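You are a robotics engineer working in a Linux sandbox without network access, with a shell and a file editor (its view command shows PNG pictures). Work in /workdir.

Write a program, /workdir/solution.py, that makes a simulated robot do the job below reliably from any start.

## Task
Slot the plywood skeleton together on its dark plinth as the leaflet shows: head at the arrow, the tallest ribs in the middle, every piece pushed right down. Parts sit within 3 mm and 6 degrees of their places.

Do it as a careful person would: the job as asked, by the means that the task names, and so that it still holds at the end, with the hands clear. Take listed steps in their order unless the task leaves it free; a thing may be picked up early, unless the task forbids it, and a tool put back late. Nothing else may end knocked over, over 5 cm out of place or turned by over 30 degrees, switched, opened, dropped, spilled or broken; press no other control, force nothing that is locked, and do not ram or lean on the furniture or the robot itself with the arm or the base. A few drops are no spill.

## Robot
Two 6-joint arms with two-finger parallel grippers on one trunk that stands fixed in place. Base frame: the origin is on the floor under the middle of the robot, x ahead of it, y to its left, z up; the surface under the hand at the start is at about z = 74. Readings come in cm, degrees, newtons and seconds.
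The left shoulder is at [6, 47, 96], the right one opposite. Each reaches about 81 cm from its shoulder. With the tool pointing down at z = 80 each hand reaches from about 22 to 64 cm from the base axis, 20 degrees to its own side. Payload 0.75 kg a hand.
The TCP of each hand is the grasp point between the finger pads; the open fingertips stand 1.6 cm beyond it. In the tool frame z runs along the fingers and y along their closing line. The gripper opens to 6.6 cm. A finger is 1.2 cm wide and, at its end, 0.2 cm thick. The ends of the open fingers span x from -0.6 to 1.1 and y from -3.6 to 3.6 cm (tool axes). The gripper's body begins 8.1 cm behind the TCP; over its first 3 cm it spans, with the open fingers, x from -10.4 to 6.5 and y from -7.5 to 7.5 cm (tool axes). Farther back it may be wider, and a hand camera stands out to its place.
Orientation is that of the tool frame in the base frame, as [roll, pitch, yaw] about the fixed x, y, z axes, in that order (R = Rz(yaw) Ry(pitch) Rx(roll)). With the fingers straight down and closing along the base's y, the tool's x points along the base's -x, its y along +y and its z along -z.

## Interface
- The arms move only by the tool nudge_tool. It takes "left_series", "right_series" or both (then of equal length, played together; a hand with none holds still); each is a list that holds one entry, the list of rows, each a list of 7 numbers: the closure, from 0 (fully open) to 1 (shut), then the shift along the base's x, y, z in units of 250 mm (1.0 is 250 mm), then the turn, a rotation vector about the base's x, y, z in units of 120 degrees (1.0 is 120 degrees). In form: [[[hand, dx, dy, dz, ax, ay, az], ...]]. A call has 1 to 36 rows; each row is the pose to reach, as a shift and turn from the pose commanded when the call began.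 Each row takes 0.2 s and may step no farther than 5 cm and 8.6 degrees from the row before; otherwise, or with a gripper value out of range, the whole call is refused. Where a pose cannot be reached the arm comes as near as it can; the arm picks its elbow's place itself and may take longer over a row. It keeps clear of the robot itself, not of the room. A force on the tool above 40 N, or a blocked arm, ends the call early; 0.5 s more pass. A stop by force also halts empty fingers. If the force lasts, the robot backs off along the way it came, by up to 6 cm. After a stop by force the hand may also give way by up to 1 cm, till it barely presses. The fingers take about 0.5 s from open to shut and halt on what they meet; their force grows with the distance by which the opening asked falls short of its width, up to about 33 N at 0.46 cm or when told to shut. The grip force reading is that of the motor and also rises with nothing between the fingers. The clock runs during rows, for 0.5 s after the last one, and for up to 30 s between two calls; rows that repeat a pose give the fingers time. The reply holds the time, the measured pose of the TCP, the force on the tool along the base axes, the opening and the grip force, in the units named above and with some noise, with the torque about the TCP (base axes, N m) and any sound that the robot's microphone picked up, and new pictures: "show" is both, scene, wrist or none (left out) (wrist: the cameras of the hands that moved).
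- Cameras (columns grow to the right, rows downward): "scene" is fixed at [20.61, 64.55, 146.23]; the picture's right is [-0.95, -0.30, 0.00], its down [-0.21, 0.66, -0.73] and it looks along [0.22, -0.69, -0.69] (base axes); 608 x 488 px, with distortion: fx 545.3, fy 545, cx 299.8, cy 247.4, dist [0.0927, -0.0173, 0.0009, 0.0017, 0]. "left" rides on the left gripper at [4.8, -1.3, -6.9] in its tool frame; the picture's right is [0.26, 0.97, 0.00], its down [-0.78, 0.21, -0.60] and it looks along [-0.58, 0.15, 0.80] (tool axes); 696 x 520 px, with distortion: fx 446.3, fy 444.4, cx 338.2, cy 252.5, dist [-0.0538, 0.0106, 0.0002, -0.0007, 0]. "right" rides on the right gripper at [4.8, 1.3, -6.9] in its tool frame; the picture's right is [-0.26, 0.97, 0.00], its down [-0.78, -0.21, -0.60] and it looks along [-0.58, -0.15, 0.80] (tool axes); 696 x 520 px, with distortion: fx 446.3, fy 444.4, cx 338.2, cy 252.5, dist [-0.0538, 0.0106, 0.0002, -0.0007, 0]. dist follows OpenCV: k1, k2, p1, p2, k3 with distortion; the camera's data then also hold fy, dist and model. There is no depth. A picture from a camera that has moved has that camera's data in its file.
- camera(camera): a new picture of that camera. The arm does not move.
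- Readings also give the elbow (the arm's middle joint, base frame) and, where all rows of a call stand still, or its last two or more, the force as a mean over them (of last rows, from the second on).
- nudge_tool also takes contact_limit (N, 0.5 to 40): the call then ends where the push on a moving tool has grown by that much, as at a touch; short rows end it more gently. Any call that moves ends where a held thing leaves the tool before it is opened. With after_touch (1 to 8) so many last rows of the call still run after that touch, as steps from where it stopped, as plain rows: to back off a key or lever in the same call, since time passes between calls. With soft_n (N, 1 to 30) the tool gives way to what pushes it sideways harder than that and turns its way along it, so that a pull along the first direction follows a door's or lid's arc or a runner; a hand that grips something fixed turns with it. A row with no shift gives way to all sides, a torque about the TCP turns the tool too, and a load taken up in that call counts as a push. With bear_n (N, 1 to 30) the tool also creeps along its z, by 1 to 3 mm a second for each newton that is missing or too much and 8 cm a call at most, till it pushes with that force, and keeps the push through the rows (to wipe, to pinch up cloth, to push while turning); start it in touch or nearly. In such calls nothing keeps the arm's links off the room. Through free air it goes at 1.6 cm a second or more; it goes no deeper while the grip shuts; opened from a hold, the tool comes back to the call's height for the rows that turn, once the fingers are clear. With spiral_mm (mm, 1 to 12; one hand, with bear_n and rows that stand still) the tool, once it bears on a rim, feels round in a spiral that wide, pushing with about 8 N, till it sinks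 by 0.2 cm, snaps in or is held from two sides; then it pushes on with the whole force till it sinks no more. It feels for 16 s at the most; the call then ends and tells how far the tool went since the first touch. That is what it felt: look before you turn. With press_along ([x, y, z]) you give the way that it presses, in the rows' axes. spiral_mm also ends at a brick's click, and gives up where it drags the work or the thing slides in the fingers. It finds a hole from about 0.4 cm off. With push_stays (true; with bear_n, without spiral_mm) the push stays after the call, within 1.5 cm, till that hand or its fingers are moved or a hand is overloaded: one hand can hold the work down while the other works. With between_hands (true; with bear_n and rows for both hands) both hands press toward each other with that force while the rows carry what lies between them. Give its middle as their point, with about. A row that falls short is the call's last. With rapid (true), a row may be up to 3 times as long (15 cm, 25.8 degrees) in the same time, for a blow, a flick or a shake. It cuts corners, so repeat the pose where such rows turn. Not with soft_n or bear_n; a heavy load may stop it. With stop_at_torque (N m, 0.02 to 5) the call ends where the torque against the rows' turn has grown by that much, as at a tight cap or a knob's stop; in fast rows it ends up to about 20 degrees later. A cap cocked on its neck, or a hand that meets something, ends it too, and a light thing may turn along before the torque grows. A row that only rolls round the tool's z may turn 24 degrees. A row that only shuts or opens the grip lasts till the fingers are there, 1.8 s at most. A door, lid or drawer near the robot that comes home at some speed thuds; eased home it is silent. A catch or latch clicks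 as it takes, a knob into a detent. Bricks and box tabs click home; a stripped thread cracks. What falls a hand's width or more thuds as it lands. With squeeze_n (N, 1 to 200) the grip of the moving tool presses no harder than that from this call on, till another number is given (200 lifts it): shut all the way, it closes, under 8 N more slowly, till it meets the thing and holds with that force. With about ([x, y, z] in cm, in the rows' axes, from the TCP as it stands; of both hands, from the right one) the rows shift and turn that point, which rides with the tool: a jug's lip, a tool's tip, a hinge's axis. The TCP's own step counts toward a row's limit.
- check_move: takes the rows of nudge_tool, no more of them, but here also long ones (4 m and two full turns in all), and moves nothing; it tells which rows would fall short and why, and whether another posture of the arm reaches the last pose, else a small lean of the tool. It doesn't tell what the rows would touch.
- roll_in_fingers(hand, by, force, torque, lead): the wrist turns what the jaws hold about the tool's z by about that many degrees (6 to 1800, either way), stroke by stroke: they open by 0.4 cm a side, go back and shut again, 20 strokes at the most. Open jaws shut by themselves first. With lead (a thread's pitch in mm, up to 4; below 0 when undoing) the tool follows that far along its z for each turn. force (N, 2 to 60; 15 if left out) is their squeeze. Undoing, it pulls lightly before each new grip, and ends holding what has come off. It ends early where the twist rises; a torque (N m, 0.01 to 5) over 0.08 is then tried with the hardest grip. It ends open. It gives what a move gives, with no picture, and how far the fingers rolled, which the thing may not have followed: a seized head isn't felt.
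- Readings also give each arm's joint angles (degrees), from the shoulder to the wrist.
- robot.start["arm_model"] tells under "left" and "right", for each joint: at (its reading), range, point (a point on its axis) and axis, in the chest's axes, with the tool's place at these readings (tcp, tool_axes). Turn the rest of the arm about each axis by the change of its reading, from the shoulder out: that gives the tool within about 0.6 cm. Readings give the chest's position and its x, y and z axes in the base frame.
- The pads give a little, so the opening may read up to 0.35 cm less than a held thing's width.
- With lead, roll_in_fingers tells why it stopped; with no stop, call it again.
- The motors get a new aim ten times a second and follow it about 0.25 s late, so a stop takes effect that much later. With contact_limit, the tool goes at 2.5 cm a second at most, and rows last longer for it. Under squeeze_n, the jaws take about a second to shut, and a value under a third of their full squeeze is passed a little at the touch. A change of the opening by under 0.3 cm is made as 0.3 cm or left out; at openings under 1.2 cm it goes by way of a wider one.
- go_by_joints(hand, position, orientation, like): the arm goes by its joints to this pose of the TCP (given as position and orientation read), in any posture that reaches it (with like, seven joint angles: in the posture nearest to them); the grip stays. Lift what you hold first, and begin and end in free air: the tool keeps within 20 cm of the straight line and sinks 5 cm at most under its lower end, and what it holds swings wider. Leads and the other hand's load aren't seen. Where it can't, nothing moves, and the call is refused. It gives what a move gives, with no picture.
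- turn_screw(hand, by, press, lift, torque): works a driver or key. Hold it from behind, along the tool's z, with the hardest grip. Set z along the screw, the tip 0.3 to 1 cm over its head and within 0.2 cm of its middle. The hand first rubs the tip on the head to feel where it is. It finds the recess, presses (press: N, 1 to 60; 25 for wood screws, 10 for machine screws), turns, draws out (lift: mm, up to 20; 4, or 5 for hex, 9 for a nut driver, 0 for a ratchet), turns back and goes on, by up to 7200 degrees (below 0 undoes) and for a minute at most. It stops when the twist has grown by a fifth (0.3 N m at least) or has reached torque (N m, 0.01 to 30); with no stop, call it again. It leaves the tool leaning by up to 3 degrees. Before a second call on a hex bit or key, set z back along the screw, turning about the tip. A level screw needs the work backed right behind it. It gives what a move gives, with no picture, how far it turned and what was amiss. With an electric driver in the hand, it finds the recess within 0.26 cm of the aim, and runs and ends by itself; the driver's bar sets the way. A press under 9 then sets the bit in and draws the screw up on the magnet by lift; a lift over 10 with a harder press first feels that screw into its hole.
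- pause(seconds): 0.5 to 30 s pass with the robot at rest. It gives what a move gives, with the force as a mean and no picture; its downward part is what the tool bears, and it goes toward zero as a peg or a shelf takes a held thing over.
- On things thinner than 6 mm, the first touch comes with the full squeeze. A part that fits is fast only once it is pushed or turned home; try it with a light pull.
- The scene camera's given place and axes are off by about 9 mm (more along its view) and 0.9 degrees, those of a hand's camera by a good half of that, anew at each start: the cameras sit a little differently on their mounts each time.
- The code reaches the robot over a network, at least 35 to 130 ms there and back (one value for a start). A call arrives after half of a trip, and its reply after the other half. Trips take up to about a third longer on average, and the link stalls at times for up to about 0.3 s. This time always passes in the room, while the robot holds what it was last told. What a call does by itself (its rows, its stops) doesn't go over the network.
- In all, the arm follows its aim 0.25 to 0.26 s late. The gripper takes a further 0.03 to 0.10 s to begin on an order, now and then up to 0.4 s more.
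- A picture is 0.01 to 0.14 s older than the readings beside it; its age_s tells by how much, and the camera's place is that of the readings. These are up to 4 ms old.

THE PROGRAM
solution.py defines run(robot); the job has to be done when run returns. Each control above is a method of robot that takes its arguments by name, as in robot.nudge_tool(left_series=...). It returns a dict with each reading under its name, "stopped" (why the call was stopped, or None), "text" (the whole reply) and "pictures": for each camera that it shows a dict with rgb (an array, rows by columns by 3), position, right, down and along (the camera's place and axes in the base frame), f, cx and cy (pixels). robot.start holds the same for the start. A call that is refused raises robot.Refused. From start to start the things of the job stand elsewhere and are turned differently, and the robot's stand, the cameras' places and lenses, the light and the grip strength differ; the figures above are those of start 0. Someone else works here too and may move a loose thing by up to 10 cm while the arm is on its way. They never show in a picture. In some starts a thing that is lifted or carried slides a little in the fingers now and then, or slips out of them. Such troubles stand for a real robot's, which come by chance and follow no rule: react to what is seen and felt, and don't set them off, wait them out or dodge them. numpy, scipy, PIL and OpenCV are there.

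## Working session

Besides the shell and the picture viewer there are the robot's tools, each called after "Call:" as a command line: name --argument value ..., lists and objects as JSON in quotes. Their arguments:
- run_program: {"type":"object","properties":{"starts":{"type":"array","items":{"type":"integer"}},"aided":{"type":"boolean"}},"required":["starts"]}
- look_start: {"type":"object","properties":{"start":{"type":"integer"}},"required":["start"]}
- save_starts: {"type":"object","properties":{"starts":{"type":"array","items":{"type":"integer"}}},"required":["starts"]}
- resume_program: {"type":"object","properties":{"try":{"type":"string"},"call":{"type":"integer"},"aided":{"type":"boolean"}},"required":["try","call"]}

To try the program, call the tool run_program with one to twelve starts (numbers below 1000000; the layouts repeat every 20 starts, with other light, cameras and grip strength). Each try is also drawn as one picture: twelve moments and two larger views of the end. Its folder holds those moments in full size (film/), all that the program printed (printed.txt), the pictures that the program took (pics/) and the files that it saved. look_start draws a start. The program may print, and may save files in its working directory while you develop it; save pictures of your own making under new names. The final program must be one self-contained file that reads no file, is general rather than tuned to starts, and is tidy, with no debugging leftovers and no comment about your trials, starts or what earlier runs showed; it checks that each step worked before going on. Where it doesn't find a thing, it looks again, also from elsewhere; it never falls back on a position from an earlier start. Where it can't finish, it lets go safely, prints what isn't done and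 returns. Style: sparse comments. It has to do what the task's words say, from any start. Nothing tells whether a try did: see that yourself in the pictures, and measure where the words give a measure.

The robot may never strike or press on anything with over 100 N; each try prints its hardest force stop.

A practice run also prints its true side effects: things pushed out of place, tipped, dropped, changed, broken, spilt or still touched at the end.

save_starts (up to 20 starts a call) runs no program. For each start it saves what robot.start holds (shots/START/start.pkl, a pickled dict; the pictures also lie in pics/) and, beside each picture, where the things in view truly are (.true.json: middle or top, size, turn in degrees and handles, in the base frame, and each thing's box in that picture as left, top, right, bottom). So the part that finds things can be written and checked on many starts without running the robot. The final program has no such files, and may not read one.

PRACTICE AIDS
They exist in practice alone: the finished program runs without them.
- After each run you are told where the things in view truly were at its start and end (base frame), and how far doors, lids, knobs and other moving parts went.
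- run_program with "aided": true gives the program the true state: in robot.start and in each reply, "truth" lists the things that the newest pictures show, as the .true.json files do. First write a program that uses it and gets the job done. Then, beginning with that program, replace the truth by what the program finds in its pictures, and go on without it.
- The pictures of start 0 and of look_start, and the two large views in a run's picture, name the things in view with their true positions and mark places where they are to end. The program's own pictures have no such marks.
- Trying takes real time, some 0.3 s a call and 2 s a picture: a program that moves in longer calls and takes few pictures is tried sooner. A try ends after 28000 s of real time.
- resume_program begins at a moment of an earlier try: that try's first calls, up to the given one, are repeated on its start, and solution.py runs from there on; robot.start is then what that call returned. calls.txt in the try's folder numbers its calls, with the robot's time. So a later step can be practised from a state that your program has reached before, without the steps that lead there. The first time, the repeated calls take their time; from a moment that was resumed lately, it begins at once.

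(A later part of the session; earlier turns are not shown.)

```bash
cd /workdir; cat src/a_geo.py src/b_shapes.py src/c_view.py
```

```text
"""Slots the plywood skeleton together on its plinth.

One Kalman filter holds the arms' calibration and the pose of every thing; it is fed by
fitting the things' edges to the hand cameras' pictures. Lengths are in cm, angles in degrees.
"""
import itertools

import cv2
import numpy as np
from scipy.optimize import linear_sum_assignment
from scipy.spatial import ConvexHull, cKDTree
from scipy.spatial.transform import Rotation

RAD = np.pi / 180
norm = np.linalg.norm


class Trouble(Exception):
    """A step did not work."""


# ---------------------------------------------------------------- poses

def rot(v):
    return cv2.Rodrigues(np.array(v, float) * RAD)[0]


def rotvec(R):
    return Rotation.from_matrix(R).as_rotvec() / RAD


def pose(p=(0, 0, 0), R=None):
    T = np.eye(4)
    T[:3, 3] = p
    if R is not None:
        T[:3, :3] = R
    return T


def shift(x=0.0, y=0.0, z=0.0):
    return pose((x, y, z))


def turn(x=0.0, y=0.0, z=0.0):
    return pose(R=rot((x, y, z)))


def inv(T):
    return pose(-T[:3, :3].T @ T[:3, 3], T[:3, :3].T)


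def about(point, T):
    return pose(point) @ T @ inv(pose(point))


def raised(T, height):
    return shift(z=height) @ T


def apply(T, points):
    return np.asarray(points) @ T[:3, :3].T + T[:3, 3]


def twist(d):
    return pose(d[:3], rot(d[3:]))


def untwist(T):
    return np.r_[T[:3, 3], rotvec(T[:3, :3])]


def offset(A, B):
    """Shift and turn from A to B along the base's axes."""
    return np.r_[B[:3, 3] - A[:3, 3], rotvec(B[:3, :3] @ A[:3, :3].T)]


def moved(T, d):
    return pose(T[:3, 3] + d[:3], rot(d[3:]) @ T[:3, :3])


def adjoint(T):
    R, A = T[:3, :3], np.zeros((6, 6))
    A[:3, :3] = A[3:, 3:] = R
    A[:3, 3:] = np.cross(T[:3, 3], R.T).T * RAD
    return A


def heading(T):
    return np.arctan2(T[1, 0], T[0, 0]) / RAD


def ramp(x, zero, one):
    return np.clip((x - zero) / (one - zero), 0, 1)


# ---------------------------------------------------------------- shapes

PLY, GROOVE = 0.6, 0.73
FLAT, UPRIGHT, ACROSS = (0, 1, 2), (0, 2, 1), (1, 2, 0)


class Shape:
    """Faces to draw, edges to fit, slabs to keep clear of and points to test."""

    def __init__(self, colour):
        self.colour = colour
        self.faces, self.slabs = [], []
        self.edges, self.points = np.zeros((0, 4, 3)), np.zeros((0, 3))

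    def edge(self, a, b, n1, n2):
        self.edges = np.r_[self.edges, [[a, b, n1, n2]]]
        return self

    def prism(self, outline, low, high, axes):
        outline, M = np.array(outline, float), np.eye(3)[list(axes)]
        A, B = (np.c_[outline, np.full(len(outline), h)] @ M for h in (low, high))
        d = np.roll(outline, -1, 0) - outline
        N = np.c_[d[:, 1], -d[:, 0], 0 * d[:, 0]] @ M / norm(d, axis=1)[:, None]
        N *= np.sign(cv2.contourArea(outline.astype(np.float32), True))
        self.faces += [(A, -M[2]), (B, M[2])]
        self.slabs.append((outline, low, high, M))
        for i, j in zip(range(len(A)), np.roll(range(len(A)), -1)):
            self.faces.append((np.array([A[i], A[j], B[j], B[i]]), N[i]))
            self.edge(A[i], A[j], N[i], -M[2]).edge(B[i], B[j], N[i], M[2])
            if N[i] @ N[i - 1] < 0.9:
                self.edge(A[i], B[i], N[i], N[i - 1])
            line = np.linspace(A[i] + B[i], A[j] + B[j], int(norm(d[i]) / 0.9) + 1, endpoint=False)
            self.points = np.r_[self.points, line / 2]
        return self

    def mark(self, outline, height, axes, side=1):
        M = np.eye(3)[list(axes)]
        A = np.c_[np.array(outline, float), np.full(len(outline), height)] @ M
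        self.faces.append((A + side * 0.004 * M[2], side * M[2]))
        for a, b in zip(A, np.roll(A, -1, 0)):
            self.edge(a, b, side * M[2], side * M[2])
        return self

    def hull(self, corners, spacing):
        corners = np.array(corners, float)
        hull = ConvexHull(corners)
        rims, insides = [corners], []
        for simplex, plane in zip(hull.simplices, hull.equations):
            a, b, c = corners[simplex]
            self.faces.append((corners[simplex], plane[:3]))
            rims += [np.linspace(p, q, 25) for p, q in ((a, b), (b, c), (c, a))]
            insides += [np.linspace(p, c, 25) for p in np.linspace(a, b, 25)]
        points = np.vstack(rims + insides)
        self.points = np.r_[self.points, points[np.unique(np.round(points / spacing), axis=0, return_index=True)[1]]]
        return self

    def distance(self, points, within):
        """Least signed distance of the points, counted up to `within`."""
        least = within
        for outline, low, high, M in self.slabs:
            P = points @ M.T
            P = P[((P > np.r_[outline.min(0), low] - within) & (P < np.r_[outline.max(0), high] + within)).all(1)]
            if len(P):
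                d, r = np.roll(outline, -1, 0) - outline, P[:, None, :2] - outline
                t = np.clip((r * d).sum(2) / (d * d).sum(1), 0, 1)
                flat = norm(r - t[..., None] * d, axis=2).min(1)
                left = (d[:, 0] * r[..., 1] - d[:, 1] * r[..., 0]) * d[:, 1] > 0
                crossed = ((r[..., 1] >= 0) != (r[..., 1] >= d[:, 1])) & left
                flat[crossed.sum(1) % 2 == 1] *= -1
                deep = np.maximum(low - P[:, 2], P[:, 2] - high)
                least = min(least, np.where((flat > 0) & (deep > 0), np.hypot(flat, deep), np.maximum(flat, deep)).min())
        return least


def rectangle(x, y, width, depth):
    return [(x + a * width / 2, y + b * depth / 2) for a, b in ((-1, -1), (1, -1), (1, 1), (-1, 1))]


def box(x, y, z):
    return list(itertools.product(x, y, z))


def plate(outline):
    shape = Shape('wood').prism(outline, -PLY / 2, PLY / 2, UPRIGHT)
    shape.outline = np.array(outline, float)
    shape.height = shape.outline[:, 1].max()
    return shape


def mirrored(half):
    return plate(half + [(-x, z) for x, z in reversed(half)])


def notch(x, floor, first, second, way):
    rise = 0.22 * np.sign(first - floor)
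    return [(x - way * 0.49, first), (x - way * 0.315, first - rise), (x - way * 0.315, floor),
            (x + way * 0.315, floor), (x + way * 0.315, second - rise), (x + way * 0.49, second)]


def rib(height):
    return mirrored([(0.315, 3.6), (0.315, 2.2), (0.6, 1.8), (1.3, 2.2), (1.8, 1.6), (1.9, 0), (2.4, 0), (2.8, 1.8),
                     (2.6, 3.6), (1.6, 5), (0.75, 5.6), (0.65, height - 0.4), (0.35, height)])


def backbone():
    outline = [(-15.2, 4.6), (-15.4, 3.2), (-12.6, 2.2), (-10.6, 0)] + notch(-9, 1, 0, 0, 1) + notch(9, 1, 0, 0, 1)
    outline += [(10.4, 0), (17.6, -0.9), (17.8, -0.3)]
    outline += notch(14, 0.7, 1.55, 1.97, -1) + notch(11.6, 1.7, 2.52, 3.02, -1) + [(9.8, 3.6)]
    for x in range(7, -8, -2):
        outline += notch(x, 2.6, 3.6, 3.6, -1)
    return plate(outline + [(-10.4, 3.6), (-12, 4.6)] + notch(-13.4, 3.6, 4.6, 4.6, -1))


def skull():
    shape = plate([(-3.7, 0), (-0.55, 0), (-0.315, 0.3), (-0.315, 1.4), (0.315, 1.4), (0.315, 0.3), (0.55, 0), (1.4, 0),
                   (2.1, 1.2), (1.8, 2.8), (0.4, 3.6), (-1.5, 3.5), (-3.4, 2.8), (-4.4, 2.1), (-4.4, 1.4), (-3.8, 1),
                   (-3.5, 1.5), (-3.1, 1.1), (-2.8, 1.5), (-1.8, 1.1), (-3.8, 0.5)])
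    eye = [(-0.8 + 0.4 * np.cos(a), 2.5 + 0.4 * np.sin(a)) for a in np.arange(10) * np.pi / 5]
    return shape.mark(eye, PLY / 2, UPRIGHT).mark(eye, -PLY / 2, UPRIGHT, -1)


def plinth():
    shape = Shape('brown').prism(rectangle(0, 0, 22.4, 10.8), 0, 1.4, FLAT)
    shape.edges = shape.edges[shape.edges[:, :2, 2].min(1) > 1]  # a dark band makes the lower edges unreliable
    for x, y in itertools.product((-9, 9), (-3.4, 3.4)):
        shape.mark(rectangle(x, y, 0.64, 1.42), 1.4, FLAT)
    return shape.mark(ARROW, 1.4, FLAT)


def grooved(length, width, top, floor, grooves):
    outline = [(-width / 2, top), (-width / 2, 0), (width / 2, 0), (width / 2, top)]
    for y in grooves[::-1]:
        outline += [(y + GROOVE / 2, top), (y + GROOVE / 2, floor), (y - GROOVE / 2, floor), (y - GROOVE / 2, top)]
    shape = Shape('grey').prism(outline, -length / 2, length / 2, ACROSS)
    shape.length, shape.width, shape.top, shape.floor, shape.grooves = length, width, top, floor, grooves
    return shape


def rack(count):
    return grooved(9.6, count * 3.6 - 0.4, 1.35, 0.5, (np.arange(count) - (count - 1) / 2) * 3.6)


def holder():
    return grooved(14, 4, 2.3, 1.2, [0])


def leaflet():
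    return Shape('white').prism([(0, 0), (20, 0), (17, 29.5)], -21, 21, UPRIGHT)


def trunk():
    shape = Shape('black').prism(rectangle(0, 0, 36, 120), 60, 85.3, FLAT)
    return shape.prism(rectangle(6, 47, 17, 19), 85, 100, FLAT).prism(rectangle(6, -47, 17, 19), 85, 100, FLAT)


def finger(side):
    """In the hand's frame: its origin lies between the fingertips and its z runs along the fingers."""
    def section(back, x0, x1, y0, y1):
        return box((x0, x1), (side * y0, side * y1), [-back])

    middle = section(5, -2.4, 1.55, 0.5, 2.35)
    shape = Shape('black').hull(section(0, -0.47, 0.5, 0, 0.2) + middle, 0.6)
    shape.hull(middle + section(6.5, -3.3, 2.3, 0.6, 2.9) + section(9.6, -3.4, 2, 0.7, 2.9), 1.2)
    shape.rim = np.array([[(0.512, 0.203, -0.02), (1.113, 1.487, -3.02)], [(0.462, 0, 0.005), (-0.469, -0.013, -0.015)],
                          [(-0.469, -0.013, -0.015), (-1.922, 0.387, -4.02)]]) * (1, side, 1)
    return shape


def palm(side):
    shape = Shape('black').hull(box((-3.9, 2.1), (-7.5, 7.5), (-13, -9.4)), 1.5)
    shape.hull(box((-3.2, 2), (-2.2, 2.2), (-23, -13)), 2).hull(box((-10.8, -3), (-2.6, 2.6), (-16, -11)), 2)
    lens = box(np.linspace(4, 6.2, 4), np.linspace(-0.2, -2.5, 4) * side, np.linspace(-10.4, -8, 3))
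    shape.points = np.r_[shape.points, lens]
    return shape


TRUNK = trunk()
ARROW = [(-7.4, -4), (-5.15, -4.92), (-5.15, -3.08)]
RIBS = {'tallest rib': 12.4, 'tall rib': 10.6, 'short rib': 8.8, 'shortest rib': 7.0}
SHAPES = {name: rib(height) for name, height in RIBS.items()}
SHAPES.update({
    'pair of legs': mirrored([(1.2, 3.8), (2.4, 2.8), (2.7, 0.9), (2.7, 0.2), (2.85, 0), (3.95, 0), (4.1, 0.2),
                              (4.1, 0.9), (4.7, 0.9), (4.5, 1.5), (4, 1.9), (3.9, 3.7), (3, 5.3), (1.6, 6.1),
                              (1.4, 7.1), (0.5, 7.1), (0.315, 6.8), (0.315, 5.5)]),
    'tail bone': mirrored([(0.315, 1.5), (0.315, 0.4), (0.6, 0), (1.3, 0), (2.1, 1.3), (0.65, 2.9), (0.4, 4.1)]),
    'neck crosspiece': mirrored([(0.315, 1.4), (0.315, 0.3), (0.55, 0), (2, 0), (2.5, 0.8), (2.5, 2.8), (1.87, 2.8),
                                 (1.715, 2.6), (1.715, 1.8), (1.085, 1.8), (1.085, 2.6), (0.93, 2.8)]),
    'skull half': skull(),
    'backbone': backbone()})
SYMMETRIC = set(SHAPES) - {'backbone', 'skull half'}


# ---------------------------------------------------------------- pictures

class View:
    """A picture without distortion, with its colour classes and edges."""

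    def __init__(self, picture):
        self.focal, self.centre = np.array([picture['f'], picture['fy']]), np.array([picture['cx'], picture['cy']])
        self.size = np.array(picture['rgb'].shape[1::-1])
        K = np.r_[np.c_[np.diag(self.focal), self.centre], [[0, 0, 1]]]
        self.rays = np.linalg.inv(K)
        maps = cv2.initUndistortRectifyMap(K, np.array(picture['dist'], float), None, K, tuple(self.size), cv2.CV_32FC1)
        self.rgb = cv2.remap(picture['rgb'], *maps, cv2.INTER_CUBIC, borderMode=cv2.BORDER_REPLICATE)
        self.image = cv2.GaussianBlur(self.rgb.astype(np.float32), (0, 0), 0.7)
        soft = cv2.GaussianBlur(self.image, (0, 0), 0.8)
        r, g, b = cv2.split(np.log(soft + 2))
        red, yellow, value = r - g, g - b, soft.max(2)
        self.colours = {
            'wood': ramp(yellow, 0.26, 0.36) * ramp(red, -0.04, 0.06) * ramp(red, 0.48, 0.38) * ramp(value, 14, 26),
            'brown': ramp(red, 0.1, 0.17) * ramp(yellow - red, 0.18, 0.08) * ramp(value, 14, 26),
            'grey': ramp(abs(red), 0.17, 0.1) * ramp(abs(yellow), 0.24, 0.16) * ramp(value, 140, 110),
            'black': ramp(value, 60, 40),
            'white': ramp(abs(red), 0.2, 0.14) * ramp(value, 120, 150)}
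        self.colours = {name: shade.astype(np.float16) for name, shade in self.colours.items()}
        self.levels = {}

    def pixels(self, C):
        return C[..., :2] / np.maximum(C[..., 2:], 0.3) * self.focal + self.centre

    def at(self, array, u):
        x, y = np.moveaxis(np.clip(np.round(u), 0, self.size - 1).astype(int), -1, 0)
        return array[y, x].astype(np.float32) if array.dtype == np.float16 else array[y, x]

    def inside(self, u, margin=5):
        return ((u > margin) & (u < self.size - 1 - margin)).all(-1)

    def render(self, items):
        """Draws (shape, pose in the camera) pairs into maps of nearness, face and item."""
        self.near = np.zeros(self.size[::-1], np.float32)
        self.face = np.zeros(self.size[::-1], np.int16)
        owners = [-1]
        for item, (shape, M) in enumerate(items):
            eye = inv(M)[:3, 3]
            for corners, normal in shape.faces:
                distance = normal @ (corners[0] - eye)
                if distance < -1e-3 and self.fill(apply(M, corners), M[:3, :3] @ normal / distance, len(owners)):
                    owners.append(item)
        self.item = np.array(owners, np.int8)[self.face]

    def fill(self, C, plane, number):
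        if C[:, 2].min() < 1:
            kept = []
            for a, b in zip(C, np.roll(C, -1, 0)):
                kept += [a] if a[2] >= 1 else []
                kept += [a + (b - a) * (1 - a[2]) / (b[2] - a[2])] if (a[2] >= 1) != (b[2] >= 1) else []
            if not kept:
                return False
            C = np.array(kept)
        u = self.pixels(C)
        (x0, y0), (x1, y1) = np.maximum(u.min(0), 0).astype(int), np.minimum(u.max(0) + 2, self.size).astype(int)
        if x1 <= x0 or y1 <= y0:
            return False
        mask = np.zeros((y1 - y0, x1 - x0), np.uint8)
        cv2.fillPoly(mask, [np.round((u - (x0, y0)) * 16).astype(np.int32)], 1, shift=4)
        a = (plane @ self.rays).astype(np.float32)
        near = a[0] * np.arange(x0, x1, dtype=np.float32) + (a[1] * np.arange(y0, y1, dtype=np.float32)[:, None] + a[2])
        near = np.minimum(near, np.float32(1 / C[:, 2].min()))
        mask = (mask > 0) & (near > self.near[y0:y1, x0:x1])
        np.copyto(self.near[y0:y1, x0:x1], near, where=mask)
        np.copyto(self.face[y0:y1, x0:x1], number, where=mask)
        return True

    def samples(self, shape, M, item, step=4, real=True):
        """Points on the drawn item's visible edges, with the edges' normals in the picture, pointing off it."""
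        E, eye = shape.edges, inv(M)[:3, 3]
        facing = (((eye - E[:, 0])[:, None] * E[:, 2:]).sum(2) > 0).any(1)
        ends = apply(M, E[:, :2])
        length = norm(np.diff(self.pixels(ends), axis=1)[:, 0], axis=1)
        count = np.where(facing, np.clip(length / step, 1, 90), 0).astype(int)
        e = np.repeat(np.arange(len(E)), count)
        t = (np.arange(count.sum()) - np.repeat(np.cumsum(count) - count, count) + 0.5) / count[e]
        along = E[e, 1] - E[e, 0]
        P = E[e, 0] + t[:, None] * along
        C = apply(M, P)
        u = self.pixels(C)
        tangent = self.pixels(C + 1e-3 * along @ M[:3, :3].T) - u
        N = tangent[:, ::-1] * (-1, 1) / (norm(tangent, axis=1)[:, None] + 1e-12)
        N[self.at(self.item, u - 2 * N) != item] *= -1
        far, inner, outer, beyond = (self.at(self.face, u + k * N) for k in (-3.2, -1.6, 1.6, 3.2))
        seen = np.min([self.at(self.near, u + k * N) for k in (-1, 0, 1)], 0) * (C[:, 2] - 0.25) < 1
        seen &= self.at(self.near, u + 3.2 * N) * (C[:, 2] - 1.5) < 1
        seen &= (C[:, 2] > 2) & self.inside(u) & (length[e] * np.minimum(t, 1 - t) > 1.8)
        seen &= (inner != outer) & (far == inner) & (outer == beyond) & (self.at(self.item, u - 2 * N) == item)
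        if shape.colour != 'wood' and real:
            seen &= np.max([self.at(self.colours['wood'], u + k * N) for k in (-2, 2)], 0) < 0.6
        bare = self.at(self.item, u + 2 * N) != item
        return P[seen], N[seen], bare[seen]

    def motion(self, P, M):
        """Pixels of the points, and how they move with a twist of the thing."""
        C = apply(M, P)
        G = np.zeros((len(P), 2, 3))
        G[:, 0, 0], G[:, 1, 1], G[:, :, 2] = 1, 1, -C[:, :2] / C[:, 2:]
        G = G * self.focal[:, None] / C[:, 2, None, None] @ M[:3, :3]
        return self.pixels(C), np.concatenate([G, np.cross(P[:, None], G) * RAD], 2)

    def edges(self, u, N, reach):
        """Offset along N of the nearest clear edge, and its weight."""
        k = np.arange(-reach - 2, reach + 3)
        profile = 0
        for aside in (-1, 0, 1):
            X = ((u + aside * N[:, ::-1] * (1, -1))[:, None] + k[:, None] * N[:, None]).astype(np.float32)
            profile = profile + cv2.remap(self.image, X[..., 0], X[..., 1], cv2.INTER_LINEAR,
                                          borderMode=cv2.BORDER_REPLICATE) / 3
        slope = norm(profile[:, 2:] - profile[:, :-2], axis=2) / 2
        middle, k = slope[:, 1:-1], k[2:-2]
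        peaks = np.where((middle >= slope[:, :-2]) & (middle >= slope[:, 2:]), np.minimum(middle, 8), 0)
        best = (peaks * np.exp(-(k / reach) ** 2)).argmax(1)
        a, b, c = (slope[np.arange(len(u)), best + i] for i in range(3))
        found = k[best] + np.clip(0.5 * (a - c) / np.minimum(a - 2 * b + c, -1e-6), -0.6, 0.6)
        return found, ramp(b, 1.5, 5) * (peaks.max(1) > 0)

    def level(self, scale):
        """Edge strength in eight directions, in cells of `scale` pixels."""
        if scale not in self.levels:
            if scale == 1:
                root = 8 * np.sqrt(cv2.GaussianBlur(self.image, (0, 0), 0.8) + 8)
                gx, gy = cv2.Sobel(root, -1, 1, 0) / 8, cv2.Sobel(root, -1, 0, 1) / 8
                xx, xy, yy = ((a * b).sum(2) for a, b in ((gx, gx), (gx, gy), (gy, gy)))
                maps = []
                for a in np.arange(8) * np.pi / 8:
                    c, s = np.float32(np.cos(a)), np.float32(np.sin(a))
                    across = np.maximum(c * c * xx + 2 * c * s * xy + s * s * yy, 0)
                    strength = np.maximum(np.sqrt(across) - 1.5 * np.sqrt(np.maximum(xx + yy - across, 0)) - 0.3, 0)
                    maps.append(strength / (strength + 1.5))
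            else:
                maps = [cv2.dilate(np.float32(m), np.ones((3, 3)))[::2, ::2] for m in self.level(scale // 2)]
                maps = [cv2.blur(m, (3, 3)) for m in maps]
            self.levels[scale] = np.array(maps, np.float16)
        return self.levels[scale]

    def search(self, colour, P, N, bare, M, spread):
        """The twist within the spread (a covariance) that lays the edge points best on edges of that colour."""
        random = np.random.default_rng(0)
        pick = random.permutation(len(P))[:220]
        N, bare = N[pick], bare[pick]
        u, G = self.motion(P[pick], M)
        root = np.linalg.cholesky(spread)
        G = (G @ root).astype(np.float32)
        way = np.round(np.arctan2(N[:, 1], N[:, 0]) / np.pi * 8).astype(int) % 8
        elite, width = np.zeros((1, 6)), 1.3
        blur = np.sqrt((G ** 2).sum((1, 2)).mean())
        while blur * width > 0.7:
            scale = int(2 ** np.clip(np.round(np.log2(blur * width / 5)), 0, 3))
            z = np.r_[elite, elite[np.arange(700) % len(elite)] + width * random.standard_normal((700, 6))]
            v = u + (z @ G.reshape(-1, 6).T).reshape(len(z), -1, 2)
            x, y = np.moveaxis(np.clip(np.round(v), 0, self.size - 1).astype(int) // scale, -1, 0)
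            within, without = (self.at(self.colours[colour], v + k * N) for k in (-1.5 - scale, 1.5 + scale))
            score = self.level(scale)[way, y, x] * (0.25 + 0.75 * within) + 0.3 * bare * (within - without)
            score = (score * self.inside(v, 0)).mean(1) - 0.003 * (z ** 2).sum(1)
            elite, width = z[np.argsort(-score)[:14]], width * 0.55
        return root @ elite[0]

    def plan(self, array, camera, x, y, z):
        """The array's values at the base frame's points, and where they show past the robot."""
        C = apply(inv(camera), np.stack(np.broadcast_arrays(x, y, z), -1))
        u = self.pixels(C)
        return self.at(array, u), self.inside(u) & (C[..., 2] > 3) & self.at(self.free, u)
```

```bash
cd /workdir; cat src/d_world.py src/e_arm.py
```

```text
# ---------------------------------------------------------------- what is known

class Body:
    """A thing whose pose is known, relative to its parent, up to a twist in the filter's state."""

    def __init__(self, world, name, shape=None):
        self.world, self.name, self.shape = world, name, shape
        self.slot = world.allot(np.zeros(6))
        self.parent, self.base = None, np.eye(4)

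    def local(self):
        return self.base @ twist(self.world.x[self.slot])

    def pose(self):
        return self.parent.pose() @ self.local() if self.parent else self.local()

    def jacobian(self):
        J = self.parent.jacobian() if self.parent else np.zeros((6, len(self.world.x)))
        J[:, self.slot] += adjoint(self.pose())
        return J

    def attach(self, parent, local, sigma, frame=np.eye(4)):
        world = self.world
        self.parent, self.base = parent, local
        world.x[self.slot] = world.P[self.slot] = world.P[:, self.slot] = 0
        self.loosen(sigma, frame)
        return self

    def loosen(self, sigma, frame=np.eye(4)):
        A = adjoint(frame) * sigma
        self.world.P[self.slot, self.slot] += A @ A.T

    def offset(self, forebear):
        return np.eye(4) if self is forebear else self.parent.offset(forebear) @ self.local()

    def root(self):
        return self.parent.root() if isinstance(self.parent, Body) and self.parent.shape else self

    def family(self):
        return [self] + [kin for body in self.world.bodies if body.parent is self for kin in body.family()]


def without_swell(G, weight, bare):
    """The weighted rows, less what a blur that swells or shrinks the outline could explain."""
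    rim = weight * bare
    return G * weight[:, None] - np.outer(rim, rim @ G) / (rim.sum() + 1 / 0.2 ** 2)


class World:
    def __init__(self, robot):
        self.robot, self.reply = robot, robot.start
        self.x, self.P = np.zeros(0), np.zeros((0, 0))
        self.table = Body(self, 'table').attach(None, shift(z=74), (0, 0, 0.5, 0.05, 0.05, 0))
        self.arms = [Arm(self, 'left'), Arm(self, 'right')]
        self.bodies = []

    def allot(self, sigma):
        n = len(self.x)
        self.x, self.P = np.r_[self.x, 0 * sigma], np.pad(self.P, (0, len(sigma)))
        self.P[n:, n:] = np.diag(np.square(sigma))
        return slice(n, len(self.x))

    def add(self, name, shape):
        self.bodies.append(Body(self, name, shape))
        return self.bodies[-1]

    def known(self):
        return [body for body in self.bodies if body.parent and body.root().parent]

    def other(self, arm):
        return self.arms[arm is self.arms[0]]

    def snapshot(self):
        return self.x.copy(), self.P.copy(), [(body.parent, body.base) for body in self.bodies]

    def restore(self, snapshot):
        self.x, self.P = snapshot[0].copy(), snapshot[1].copy()
        for body, link in zip(self.bodies, snapshot[2]):
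            body.parent, body.base = link

    def read(self, reply):
        self.reply = reply
        for arm in self.arms:
            arm.read(reply)

    def look(self, arm, picture=None):
        view = View(picture or self.robot.camera(camera=arm.side)['pictures'][arm.side])
        view.arm, view.reply, arm.view = arm, self.reply, view
        arm.mount_found = arm.mount_found or self.find_mount(view)
        self.draw(view, [])
        view.free = cv2.erode(np.uint8(view.item < 0), np.ones((13, 13))) > 0
        return view

    def draw(self, view, bodies):
        to_camera = inv(view.arm.camera.pose())
        items = [(body.shape, body.pose()) for body in bodies]
        items += view.arm.pieces() + self.other(view.arm).pieces()
        view.render([(shape, to_camera @ T) for shape, T in items])

    def relative(self, body, other):
        """How the state moves the body against the other one, along the body's axes."""
        return adjoint(inv(body.pose())) @ (body.jacobian() - other.jacobian())

    def observe(self, view, bodies, least=0.5):
        """Fits the bodies one after another; gives for each the share of its edges that were found."""
        scene, drawn, shares = self.known(), None, {}

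        def samples(body):
            nonlocal drawn
            to_camera = inv(view.arm.camera.pose())
            marks = np.array([apply(to_camera @ b.pose(), b.shape.points[::9]).mean(0) for b in scene])
            marks = np.r_[view.pixels(marks) * (marks[:, 2:] > 3), view.pixels(apply(to_camera @ body.pose(), body.shape.points))]
            if drawn is None or abs(marks[:len(scene)] - drawn[0]).max() > 1.2 or \
                    (drawn[2] is body and abs(marks[len(scene):] - drawn[1])[view.inside(drawn[1])].max(initial=0) > 1.2):
                self.draw(view, scene)
                drawn = marks[:len(scene)], marks[len(scene):], body
            elif drawn[2] is not body:
                drawn = drawn[0], marks[len(scene):], body
            return view.samples(body.shape, to_camera @ body.pose(), scene.index(body))

        for body in bodies:
            shares[body] = self.track(view, body, body.shape.colour, samples, least)
        return shares

    def evidence(self, view, body, shape, local=np.eye(4)):
        """How many more of the shape's edge points show than are missing, if it stood there in the body's place."""
        to_camera = inv(view.arm.camera.pose())
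        items = [(shape, body.pose() @ local)] + [(b.shape, b.pose()) for b in self.known() if b is not body]
        items = [(shape, to_camera @ T) for shape, T in items + view.arm.pieces() + self.other(view.arm).pieces()]
        view.render(items)
        P, N, _ = view.samples(*items[0], 0)
        if not len(P):
            return 0
        found, weight = view.edges(view.pixels(apply(items[0][1], P)), N, 2)
        return np.where((abs(found) < 1.2) & (weight > 0.3), 1, -1).sum()

    def track(self, view, body, colour, samples, least):
        """One update of the filter. Gives None if too little shows, and 0 if it does not fit."""
        camera, start = view.arm.camera, self.x.copy()
        P, N, bare = samples(body)
        if len(P) < 14:
            return None
        H = self.relative(body, camera)
        spread = H @ self.P @ H.T + 1e-8 * np.eye(6)
        guess = view.search(colour, P, N, bare, inv(camera.pose()) @ body.pose(), spread)
        self.x = start + self.P @ H.T @ np.linalg.solve(spread, guess)
        wide = norm(view.motion(P, inv(camera.pose()) @ body.pose())[1] @ guess, axis=1).max() > 8
        for reach in (8, 5, 3, 2) if wide else (4, 2):
            P, N, bare = samples(body)
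            if len(P) < 14:
                self.x = start
                return None
            u, G = view.motion(P, inv(camera.pose()) @ body.pose())
            G = (G * N[..., None]).sum(1)
            found, weight = view.edges(u, N, reach)
            if colour in ('wood', 'black'):
                weight = weight * view.at(view.colours[colour], u + (found[:, None] - 2.5) * N)
            H = self.relative(body, camera)
            spread, done, step = H @ self.P @ H.T, H @ (self.x - start), np.zeros(6)
            for width in np.geomspace(reach * 0.7, max(0.6, reach / 5), 5):
                w = weight / (1 + ((found - G @ step) / width) ** 2) ** 2 / 0.3 ** 2 / max(1, len(P) / 40)
                weighted = without_swell(G, w, bare).T
                information = weighted @ G
                gain = np.linalg.inv(np.eye(6) + information @ spread)
                pull = gain @ (weighted @ found + information @ done)
                step = spread @ pull - done
            self.x = start + self.P @ H.T @ pull
        share = np.mean((abs(found - G @ step) < 0.9) & (weight > 0.3))
        surprise = pull @ spread @ pull
        if share < min(least + 0.008 * surprise, 0.9) or surprise > 40:
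            self.x = start
            return 0.0
        self.P -= self.P @ H.T @ gain @ information @ H @ self.P
        self.P = (self.P + self.P.T) / 2
        return share

    def find_mount(self, view):
        """Finds the camera's place on its hand from the outline of the fingers."""
        arm = view.arm

        def samples(_):
            M, P, N = inv(arm.camera.local()), [], []
            for side, shape in zip((1, -1), arm.fingers):
                apart = np.array([0, side * arm.gap / 2, 0])
                middle = view.pixels(apply(M, apart + (-0.1, 0.3 * side, -1.2)))
                for (a, b), count in zip(shape.rim + apart, (30, 8, 30)):
                    ua, ub = view.pixels(apply(M, [a, b]))
                    normal = (ub - ua)[::-1] * (1, -1) / norm(ub - ua)
                    P += list(np.linspace(a, b, count + 4)[2:-2])
                    N += [normal * np.sign(normal @ (ua - middle))] * count
            P, N = np.array(P), np.array(N)
            shown = view.inside(view.pixels(apply(M, P)), 8)
            return P[shown], N[shown], np.ones(shown.sum(), bool)

        return self.track(view, arm, 'black', samples, 0.45)


# ---------------------------------------------------------------- arms

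JOINTS = [0, 1, 3, 4, 5, 6]
TIPS = shift(0.39, 0, 1.52)
DOWN = turn(y=180)
WRIST = (-0.39, 0, -21.5)
OPEN, EMPTY, LONGEST = 6.6, 0.2, 59.3
WANDER = np.array([0.07, 0.07, 0.07, 0.17, 0.17, 0.17])
IN_HAND = np.array([0.15, 0.05, 0.15, 1.5, 2.5, 1.8])


class Arm:
    """Poses are those of the hand's frame (between the fingertips), as the filter believes them."""

    def __init__(self, world, side):
        self.world, self.side, self.sign = world, side, 1 if side == 'left' else -1
        start = world.robot.start
        model, chest = start['arm_model'][side], np.array(start['chest position'])
        self.zero, self.range = np.array(model['at'])[JOINTS], np.array(model['range'])[JOINTS]
        self.pivots, axes = np.array(model['point'])[JOINTS] + chest, np.array(model['axis'])[JOINTS]
        self.axes = axes / norm(axes, axis=1)[:, None]
        self.tool = pose(model['tcp'] + chest, Rotation.from_matrix(np.transpose(model['tool_axes'])).as_matrix())
        self.errors = world.allot(np.array([2, 2, 2, 2, 2, 2, 0, 1, 1.5, 1.5, 1.5, 0.0]))
        self.wander = world.allot(WANDER)
        self.q, self.opening, self.mount_found = self.zero, OPEN, False
        self.read(start)
        self.home, self.aim = self.q, self.q + self.friction(self.q)[0]
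        self.forget_lag()
        picture = start['pictures'][side]
        given = pose(picture['position'], np.c_[picture['right'], picture['down'], picture['along']])
        mount = inv(self.reading @ TIPS) @ given
        mount = pose((4.4, -1.26 * self.sign, -8.435), Rotation.from_matrix(mount[:3, :3]).as_matrix())
        self.camera = Body(world, 'camera').attach(self, mount, (0.4, 0.4, 0.65, 0.4, 0.4, 0.4))
        self.fingers, self.palm = [finger(1), finger(-1)], palm(self.sign)

    def chain(self, q):
        """The tool's pose, and each joint's axis and a point on it."""
        R, t, axes, pivots = np.eye(3), np.zeros(3), [], []
        for axis, pivot, angle in zip(self.axes, self.pivots, q - self.zero):
            axes.append(R @ axis)
            pivots.append(R @ pivot + t)
            step = rot(axis * angle)
            t, R = t + R @ (pivot - step @ pivot), R @ step
        return pose(t, R) @ self.tool, np.array(axes), np.array(pivots)

    @staticmethod
    def levers(axes, pivots, point):
        return (axes[:, 0] * (point[1] - pivots[:, 1]) - axes[:, 1] * (point[0] - pivots[:, 0])) / 40

    def hand(self, q):
        T, axes, pivots = self.chain(q)
        errors, levers = self.world.x[self.errors], self.levers(axes, pivots, T[:3, 3])
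        T, axes, pivots = self.chain(q + errors[:6] - errors[6:] * levers)
        return T @ TIPS @ twist(self.world.x[self.wander]), axes, pivots, levers

    def pose(self):
        key = self.q.tobytes() + self.world.x[self.errors.start:self.wander.stop].tobytes()
        if key != getattr(self, 'key', None):
            self.key, self.posed = key, self.hand(self.q)
        return self.posed[0].copy()

    def jacobian(self):
        J = np.zeros((6, len(self.world.x)))
        J[:, self.wander] = adjoint(self.pose())
        _, axes, pivots, levers = self.posed
        screws = np.c_[np.cross(pivots, axes) * RAD, axes].T
        J[:, self.errors] = np.c_[screws, -screws * levers]
        return J

    def pieces(self, T=None, gap=None):
        T, gap = self.pose() if T is None else T, self.gap if gap is None else gap
        return [(self.palm, T)] + [(shape, T @ shift(y=side * gap / 2)) for side, shape in zip((1, -1), self.fingers)]

    def load(self):
        return next((body for body in self.world.bodies if body.parent is self), None)

    def hold(self, part, local):
        part.attach(self, local, IN_HAND, inv(local))

    def cloud(self, gap=None, loaded=True):
        """Points on the hand and on what it holds, in the hand's frame."""
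        items = self.pieces(np.eye(4), gap) + [(body.shape, body.local()) for body in [self.load()] if body and loaded]
        return np.vstack([apply(T, shape.points) for shape, T in items])

    def links(self, q):
        pivots = self.hand(q)[2]
        return np.r_[np.linspace(pivots[1], pivots[2], 10), np.linspace(pivots[2], pivots[4], 12)]

    def stretch(self, T):
        return norm(apply(T, WRIST) - self.pivots[1])

    def reach(self, T, seed=None):
        """Joint angles that reach the pose with something to spare, or None."""
        if not 22 < self.stretch(T) < LONGEST + 2.5:
            return None
        q, miss = self.solve(T, self.home if seed is None else seed)
        pivots = self.chain(q)[2]
        spare = min((q - self.range[:, 0]).min(), (self.range[:, 1] - q).min(), q[4] - 12)
        return q if miss < 0.1 and spare > 4 and norm(pivots[4] - pivots[1]) < LONGEST else None

    def solve(self, goal, q, model=None):
        """Joint angles for the pose, starting from q, and by how much they miss it."""
        weights = np.array([1, 1, 1, 0.35, 0.35, 0.35])
        for _ in range(40):
            T, axes, pivots = (model or self.hand)(q)[:3]
            miss = offset(T, goal) * weights
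            J = np.c_[np.cross(axes, T[:3, 3] - pivots) * RAD, axes].T * weights[:, None]
            step = np.linalg.solve(J.T @ J + 2e-4 * np.eye(6), J.T @ miss)
            q, before = np.clip(q + step / max(1, abs(step).max() / 20), *self.range.T), q
            if abs(q - before).max() < 0.01:
                break
        return q, norm(miss)

    def read(self, reply):
        turned = Rotation.from_euler('xyz', reply[self.side + '_orientation'], degrees=True)
        self.reading = pose(reply[self.side + '_position'], turned.as_matrix())
        self.gap = reply[self.side + '_finger_gap']
        self.force = np.array(reply[self.side + '_contact_force'])
        q = self.solve(self.reading, np.array(reply[self.side + '_joint angles'])[JOINTS], self.chain)[0]
        world, kept = self.world, np.exp(-(norm(q - self.q) + 0.2) / 40)
        world.x[self.wander] *= kept
        world.P[self.wander] *= kept
        world.P[:, self.wander] *= kept
        world.P[self.wander, self.wander] += np.diag((1 - kept ** 2) * WANDER ** 2)
        self.q = q

    def friction(self, q):
        """The aim that holds each joint against its weight, and the further aim that sets it moving."""
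        _, axes, pivots = self.chain(q)
        lever = self.levers(axes, pivots, pivots[4])
        return lever * (0, 1.2, 0.4, 0, 0, 0), np.array([0.14, 0.55 + 0.52 * abs(lever[1]), 0.5, 0.18, 0.22, 0.18])

    def forget_lag(self):
        self.lag, self.lag_doubt = np.zeros((6, 2)), np.tile(np.diag([0.4, 0.12]) ** 2, (6, 1, 1))

    def aim_for(self, q, ways):
        weight, slack = self.friction(q)
        return q + weight + self.lag[:, 0] + ways * np.maximum(slack + self.lag[:, 1], 0)

    def learn_lag(self, ways, travel):
        for j, error in enumerate(self.aim - self.aim_for(self.q, ways)):
            h, C = np.array([1, ways[j]]), self.lag_doubt[j]
            C += np.diag([(0.04 + 0.008 * travel) ** 2, (0.002 * travel) ** 2])
            if ways[j] and abs(error) < 3:
                gain = C @ h / (h @ C @ h + 0.16 ** 2)
                self.lag[j] += gain * error
                C -= np.outer(gain, h @ C)

    def play(self, aims, **options):
        """Sends joint aims as rows."""
        poses, before = [], self.chain(self.aim)[0]
        for aim in aims:
            T = self.chain(aim)[0]
            d = offset(before, T)
            count = int(max(norm(d[:3]) / 4.8, norm(d[3:]) / 8.3)) + 1
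            poses += [moved(before, d * (i + 1) / count) for i in range(count)]
            before = T
        before = self.chain(self.aim)[0]
        for part in np.array_split(poses, (len(poses) + 35) // 36):
            rows = [[1 - self.opening / OPEN, *(offset(before, T) / np.repeat((25, 120), 3)).tolist()] for T in part]
            try:
                reply = self.world.robot.nudge_tool(**{self.side + '_series': [rows]}, **options)
            except self.world.robot.Refused as refusal:
                raise Trouble(f'a move of the {self.side} arm was refused: {refusal}')
            self.world.read(reply)
            before = part[-1]
            if reply['stopped'] or 'out of reach' in reply['text']:
                self.aim = self.q + self.friction(self.q)[0] * (not reply['stopped'])
                self.forget_lag()
                raise Trouble(f'the {self.side} arm was stopped: {reply["stopped"] or "out of reach"}')
        self.aim = aims[-1]
        if (part := self.load()) and self.gap < EMPTY:
            part.parent = None
            raise Trouble(f'the {part.name} slipped out of the fingers')

    def glide(self, path, free=True):
        """Moves through close joint angles, taking up each joint's slack where it turns round."""
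        start = before = mark = self.q
        ways, aims = np.zeros(6), []
        for q in path:
            going = abs(q - mark) > 0.045
            turned = going & (np.sign(q - mark) != ways)
            ways, mark = np.where(going, np.sign(q - mark), ways), np.where(going, q, mark)
            if not aims and len(path) > 1 and turned[1:3].any():
                aims.append(self.aim_for(before, 0.8 * ways))
            aims.append(self.aim_for(q, ways))
            before = q
        self.play(aims + aims[-1:] * int(norm(before - start) > 4))
        if free:
            self.learn_lag(ways, norm(before - start))

    def follow(self, poses, free=True):
        path = [self.q]
        for T in poses:
            path.append(self.solve(T, path[-1])[0])
        self.glide(path[1:], free)

    def move(self, goal, step=1.0, free=True):
        here = self.pose()
        d = offset(here, goal)
        count = max(int(max(norm(d[:3]), norm(d[3:]) / 3) / step + 0.99), 1)
        self.follow([moved(here, d * (i + 1) / count) for i in range(count)], free)

    def miss(self, goal, point=(0, 0, 0)):
        return norm(offset(self.pose() @ pose(point), goal @ pose(point)) * (1, 1, 0.4, 0.06, 0.06, 0.06))

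    def settle(self, goal, within, point=(0, 0, 0), tries=5, free=True):
        """Moves until that point of the hand is within the distance of its goal."""
        for _ in range(tries):
            if self.miss(goal, point) < within:
                break
            self.move(goal, free=free)

    def jaws(self, opening, squeeze=200):
        self.opening = float(np.clip(opening, 0, OPEN))
        self.play([self.aim_for(self.q, np.zeros(6))] * 2, squeeze_n=squeeze)

    def open(self):
        if self.gap < OPEN - 0.5:
            self.jaws(OPEN)


def hand_at(p, yaw, tilt):
    """Fingers down, then tilted to point toward the heading `yaw`; the camera trails on the near side."""
    return pose(p) @ turn(z=yaw) @ turn(y=-tilt) @ DOWN
```

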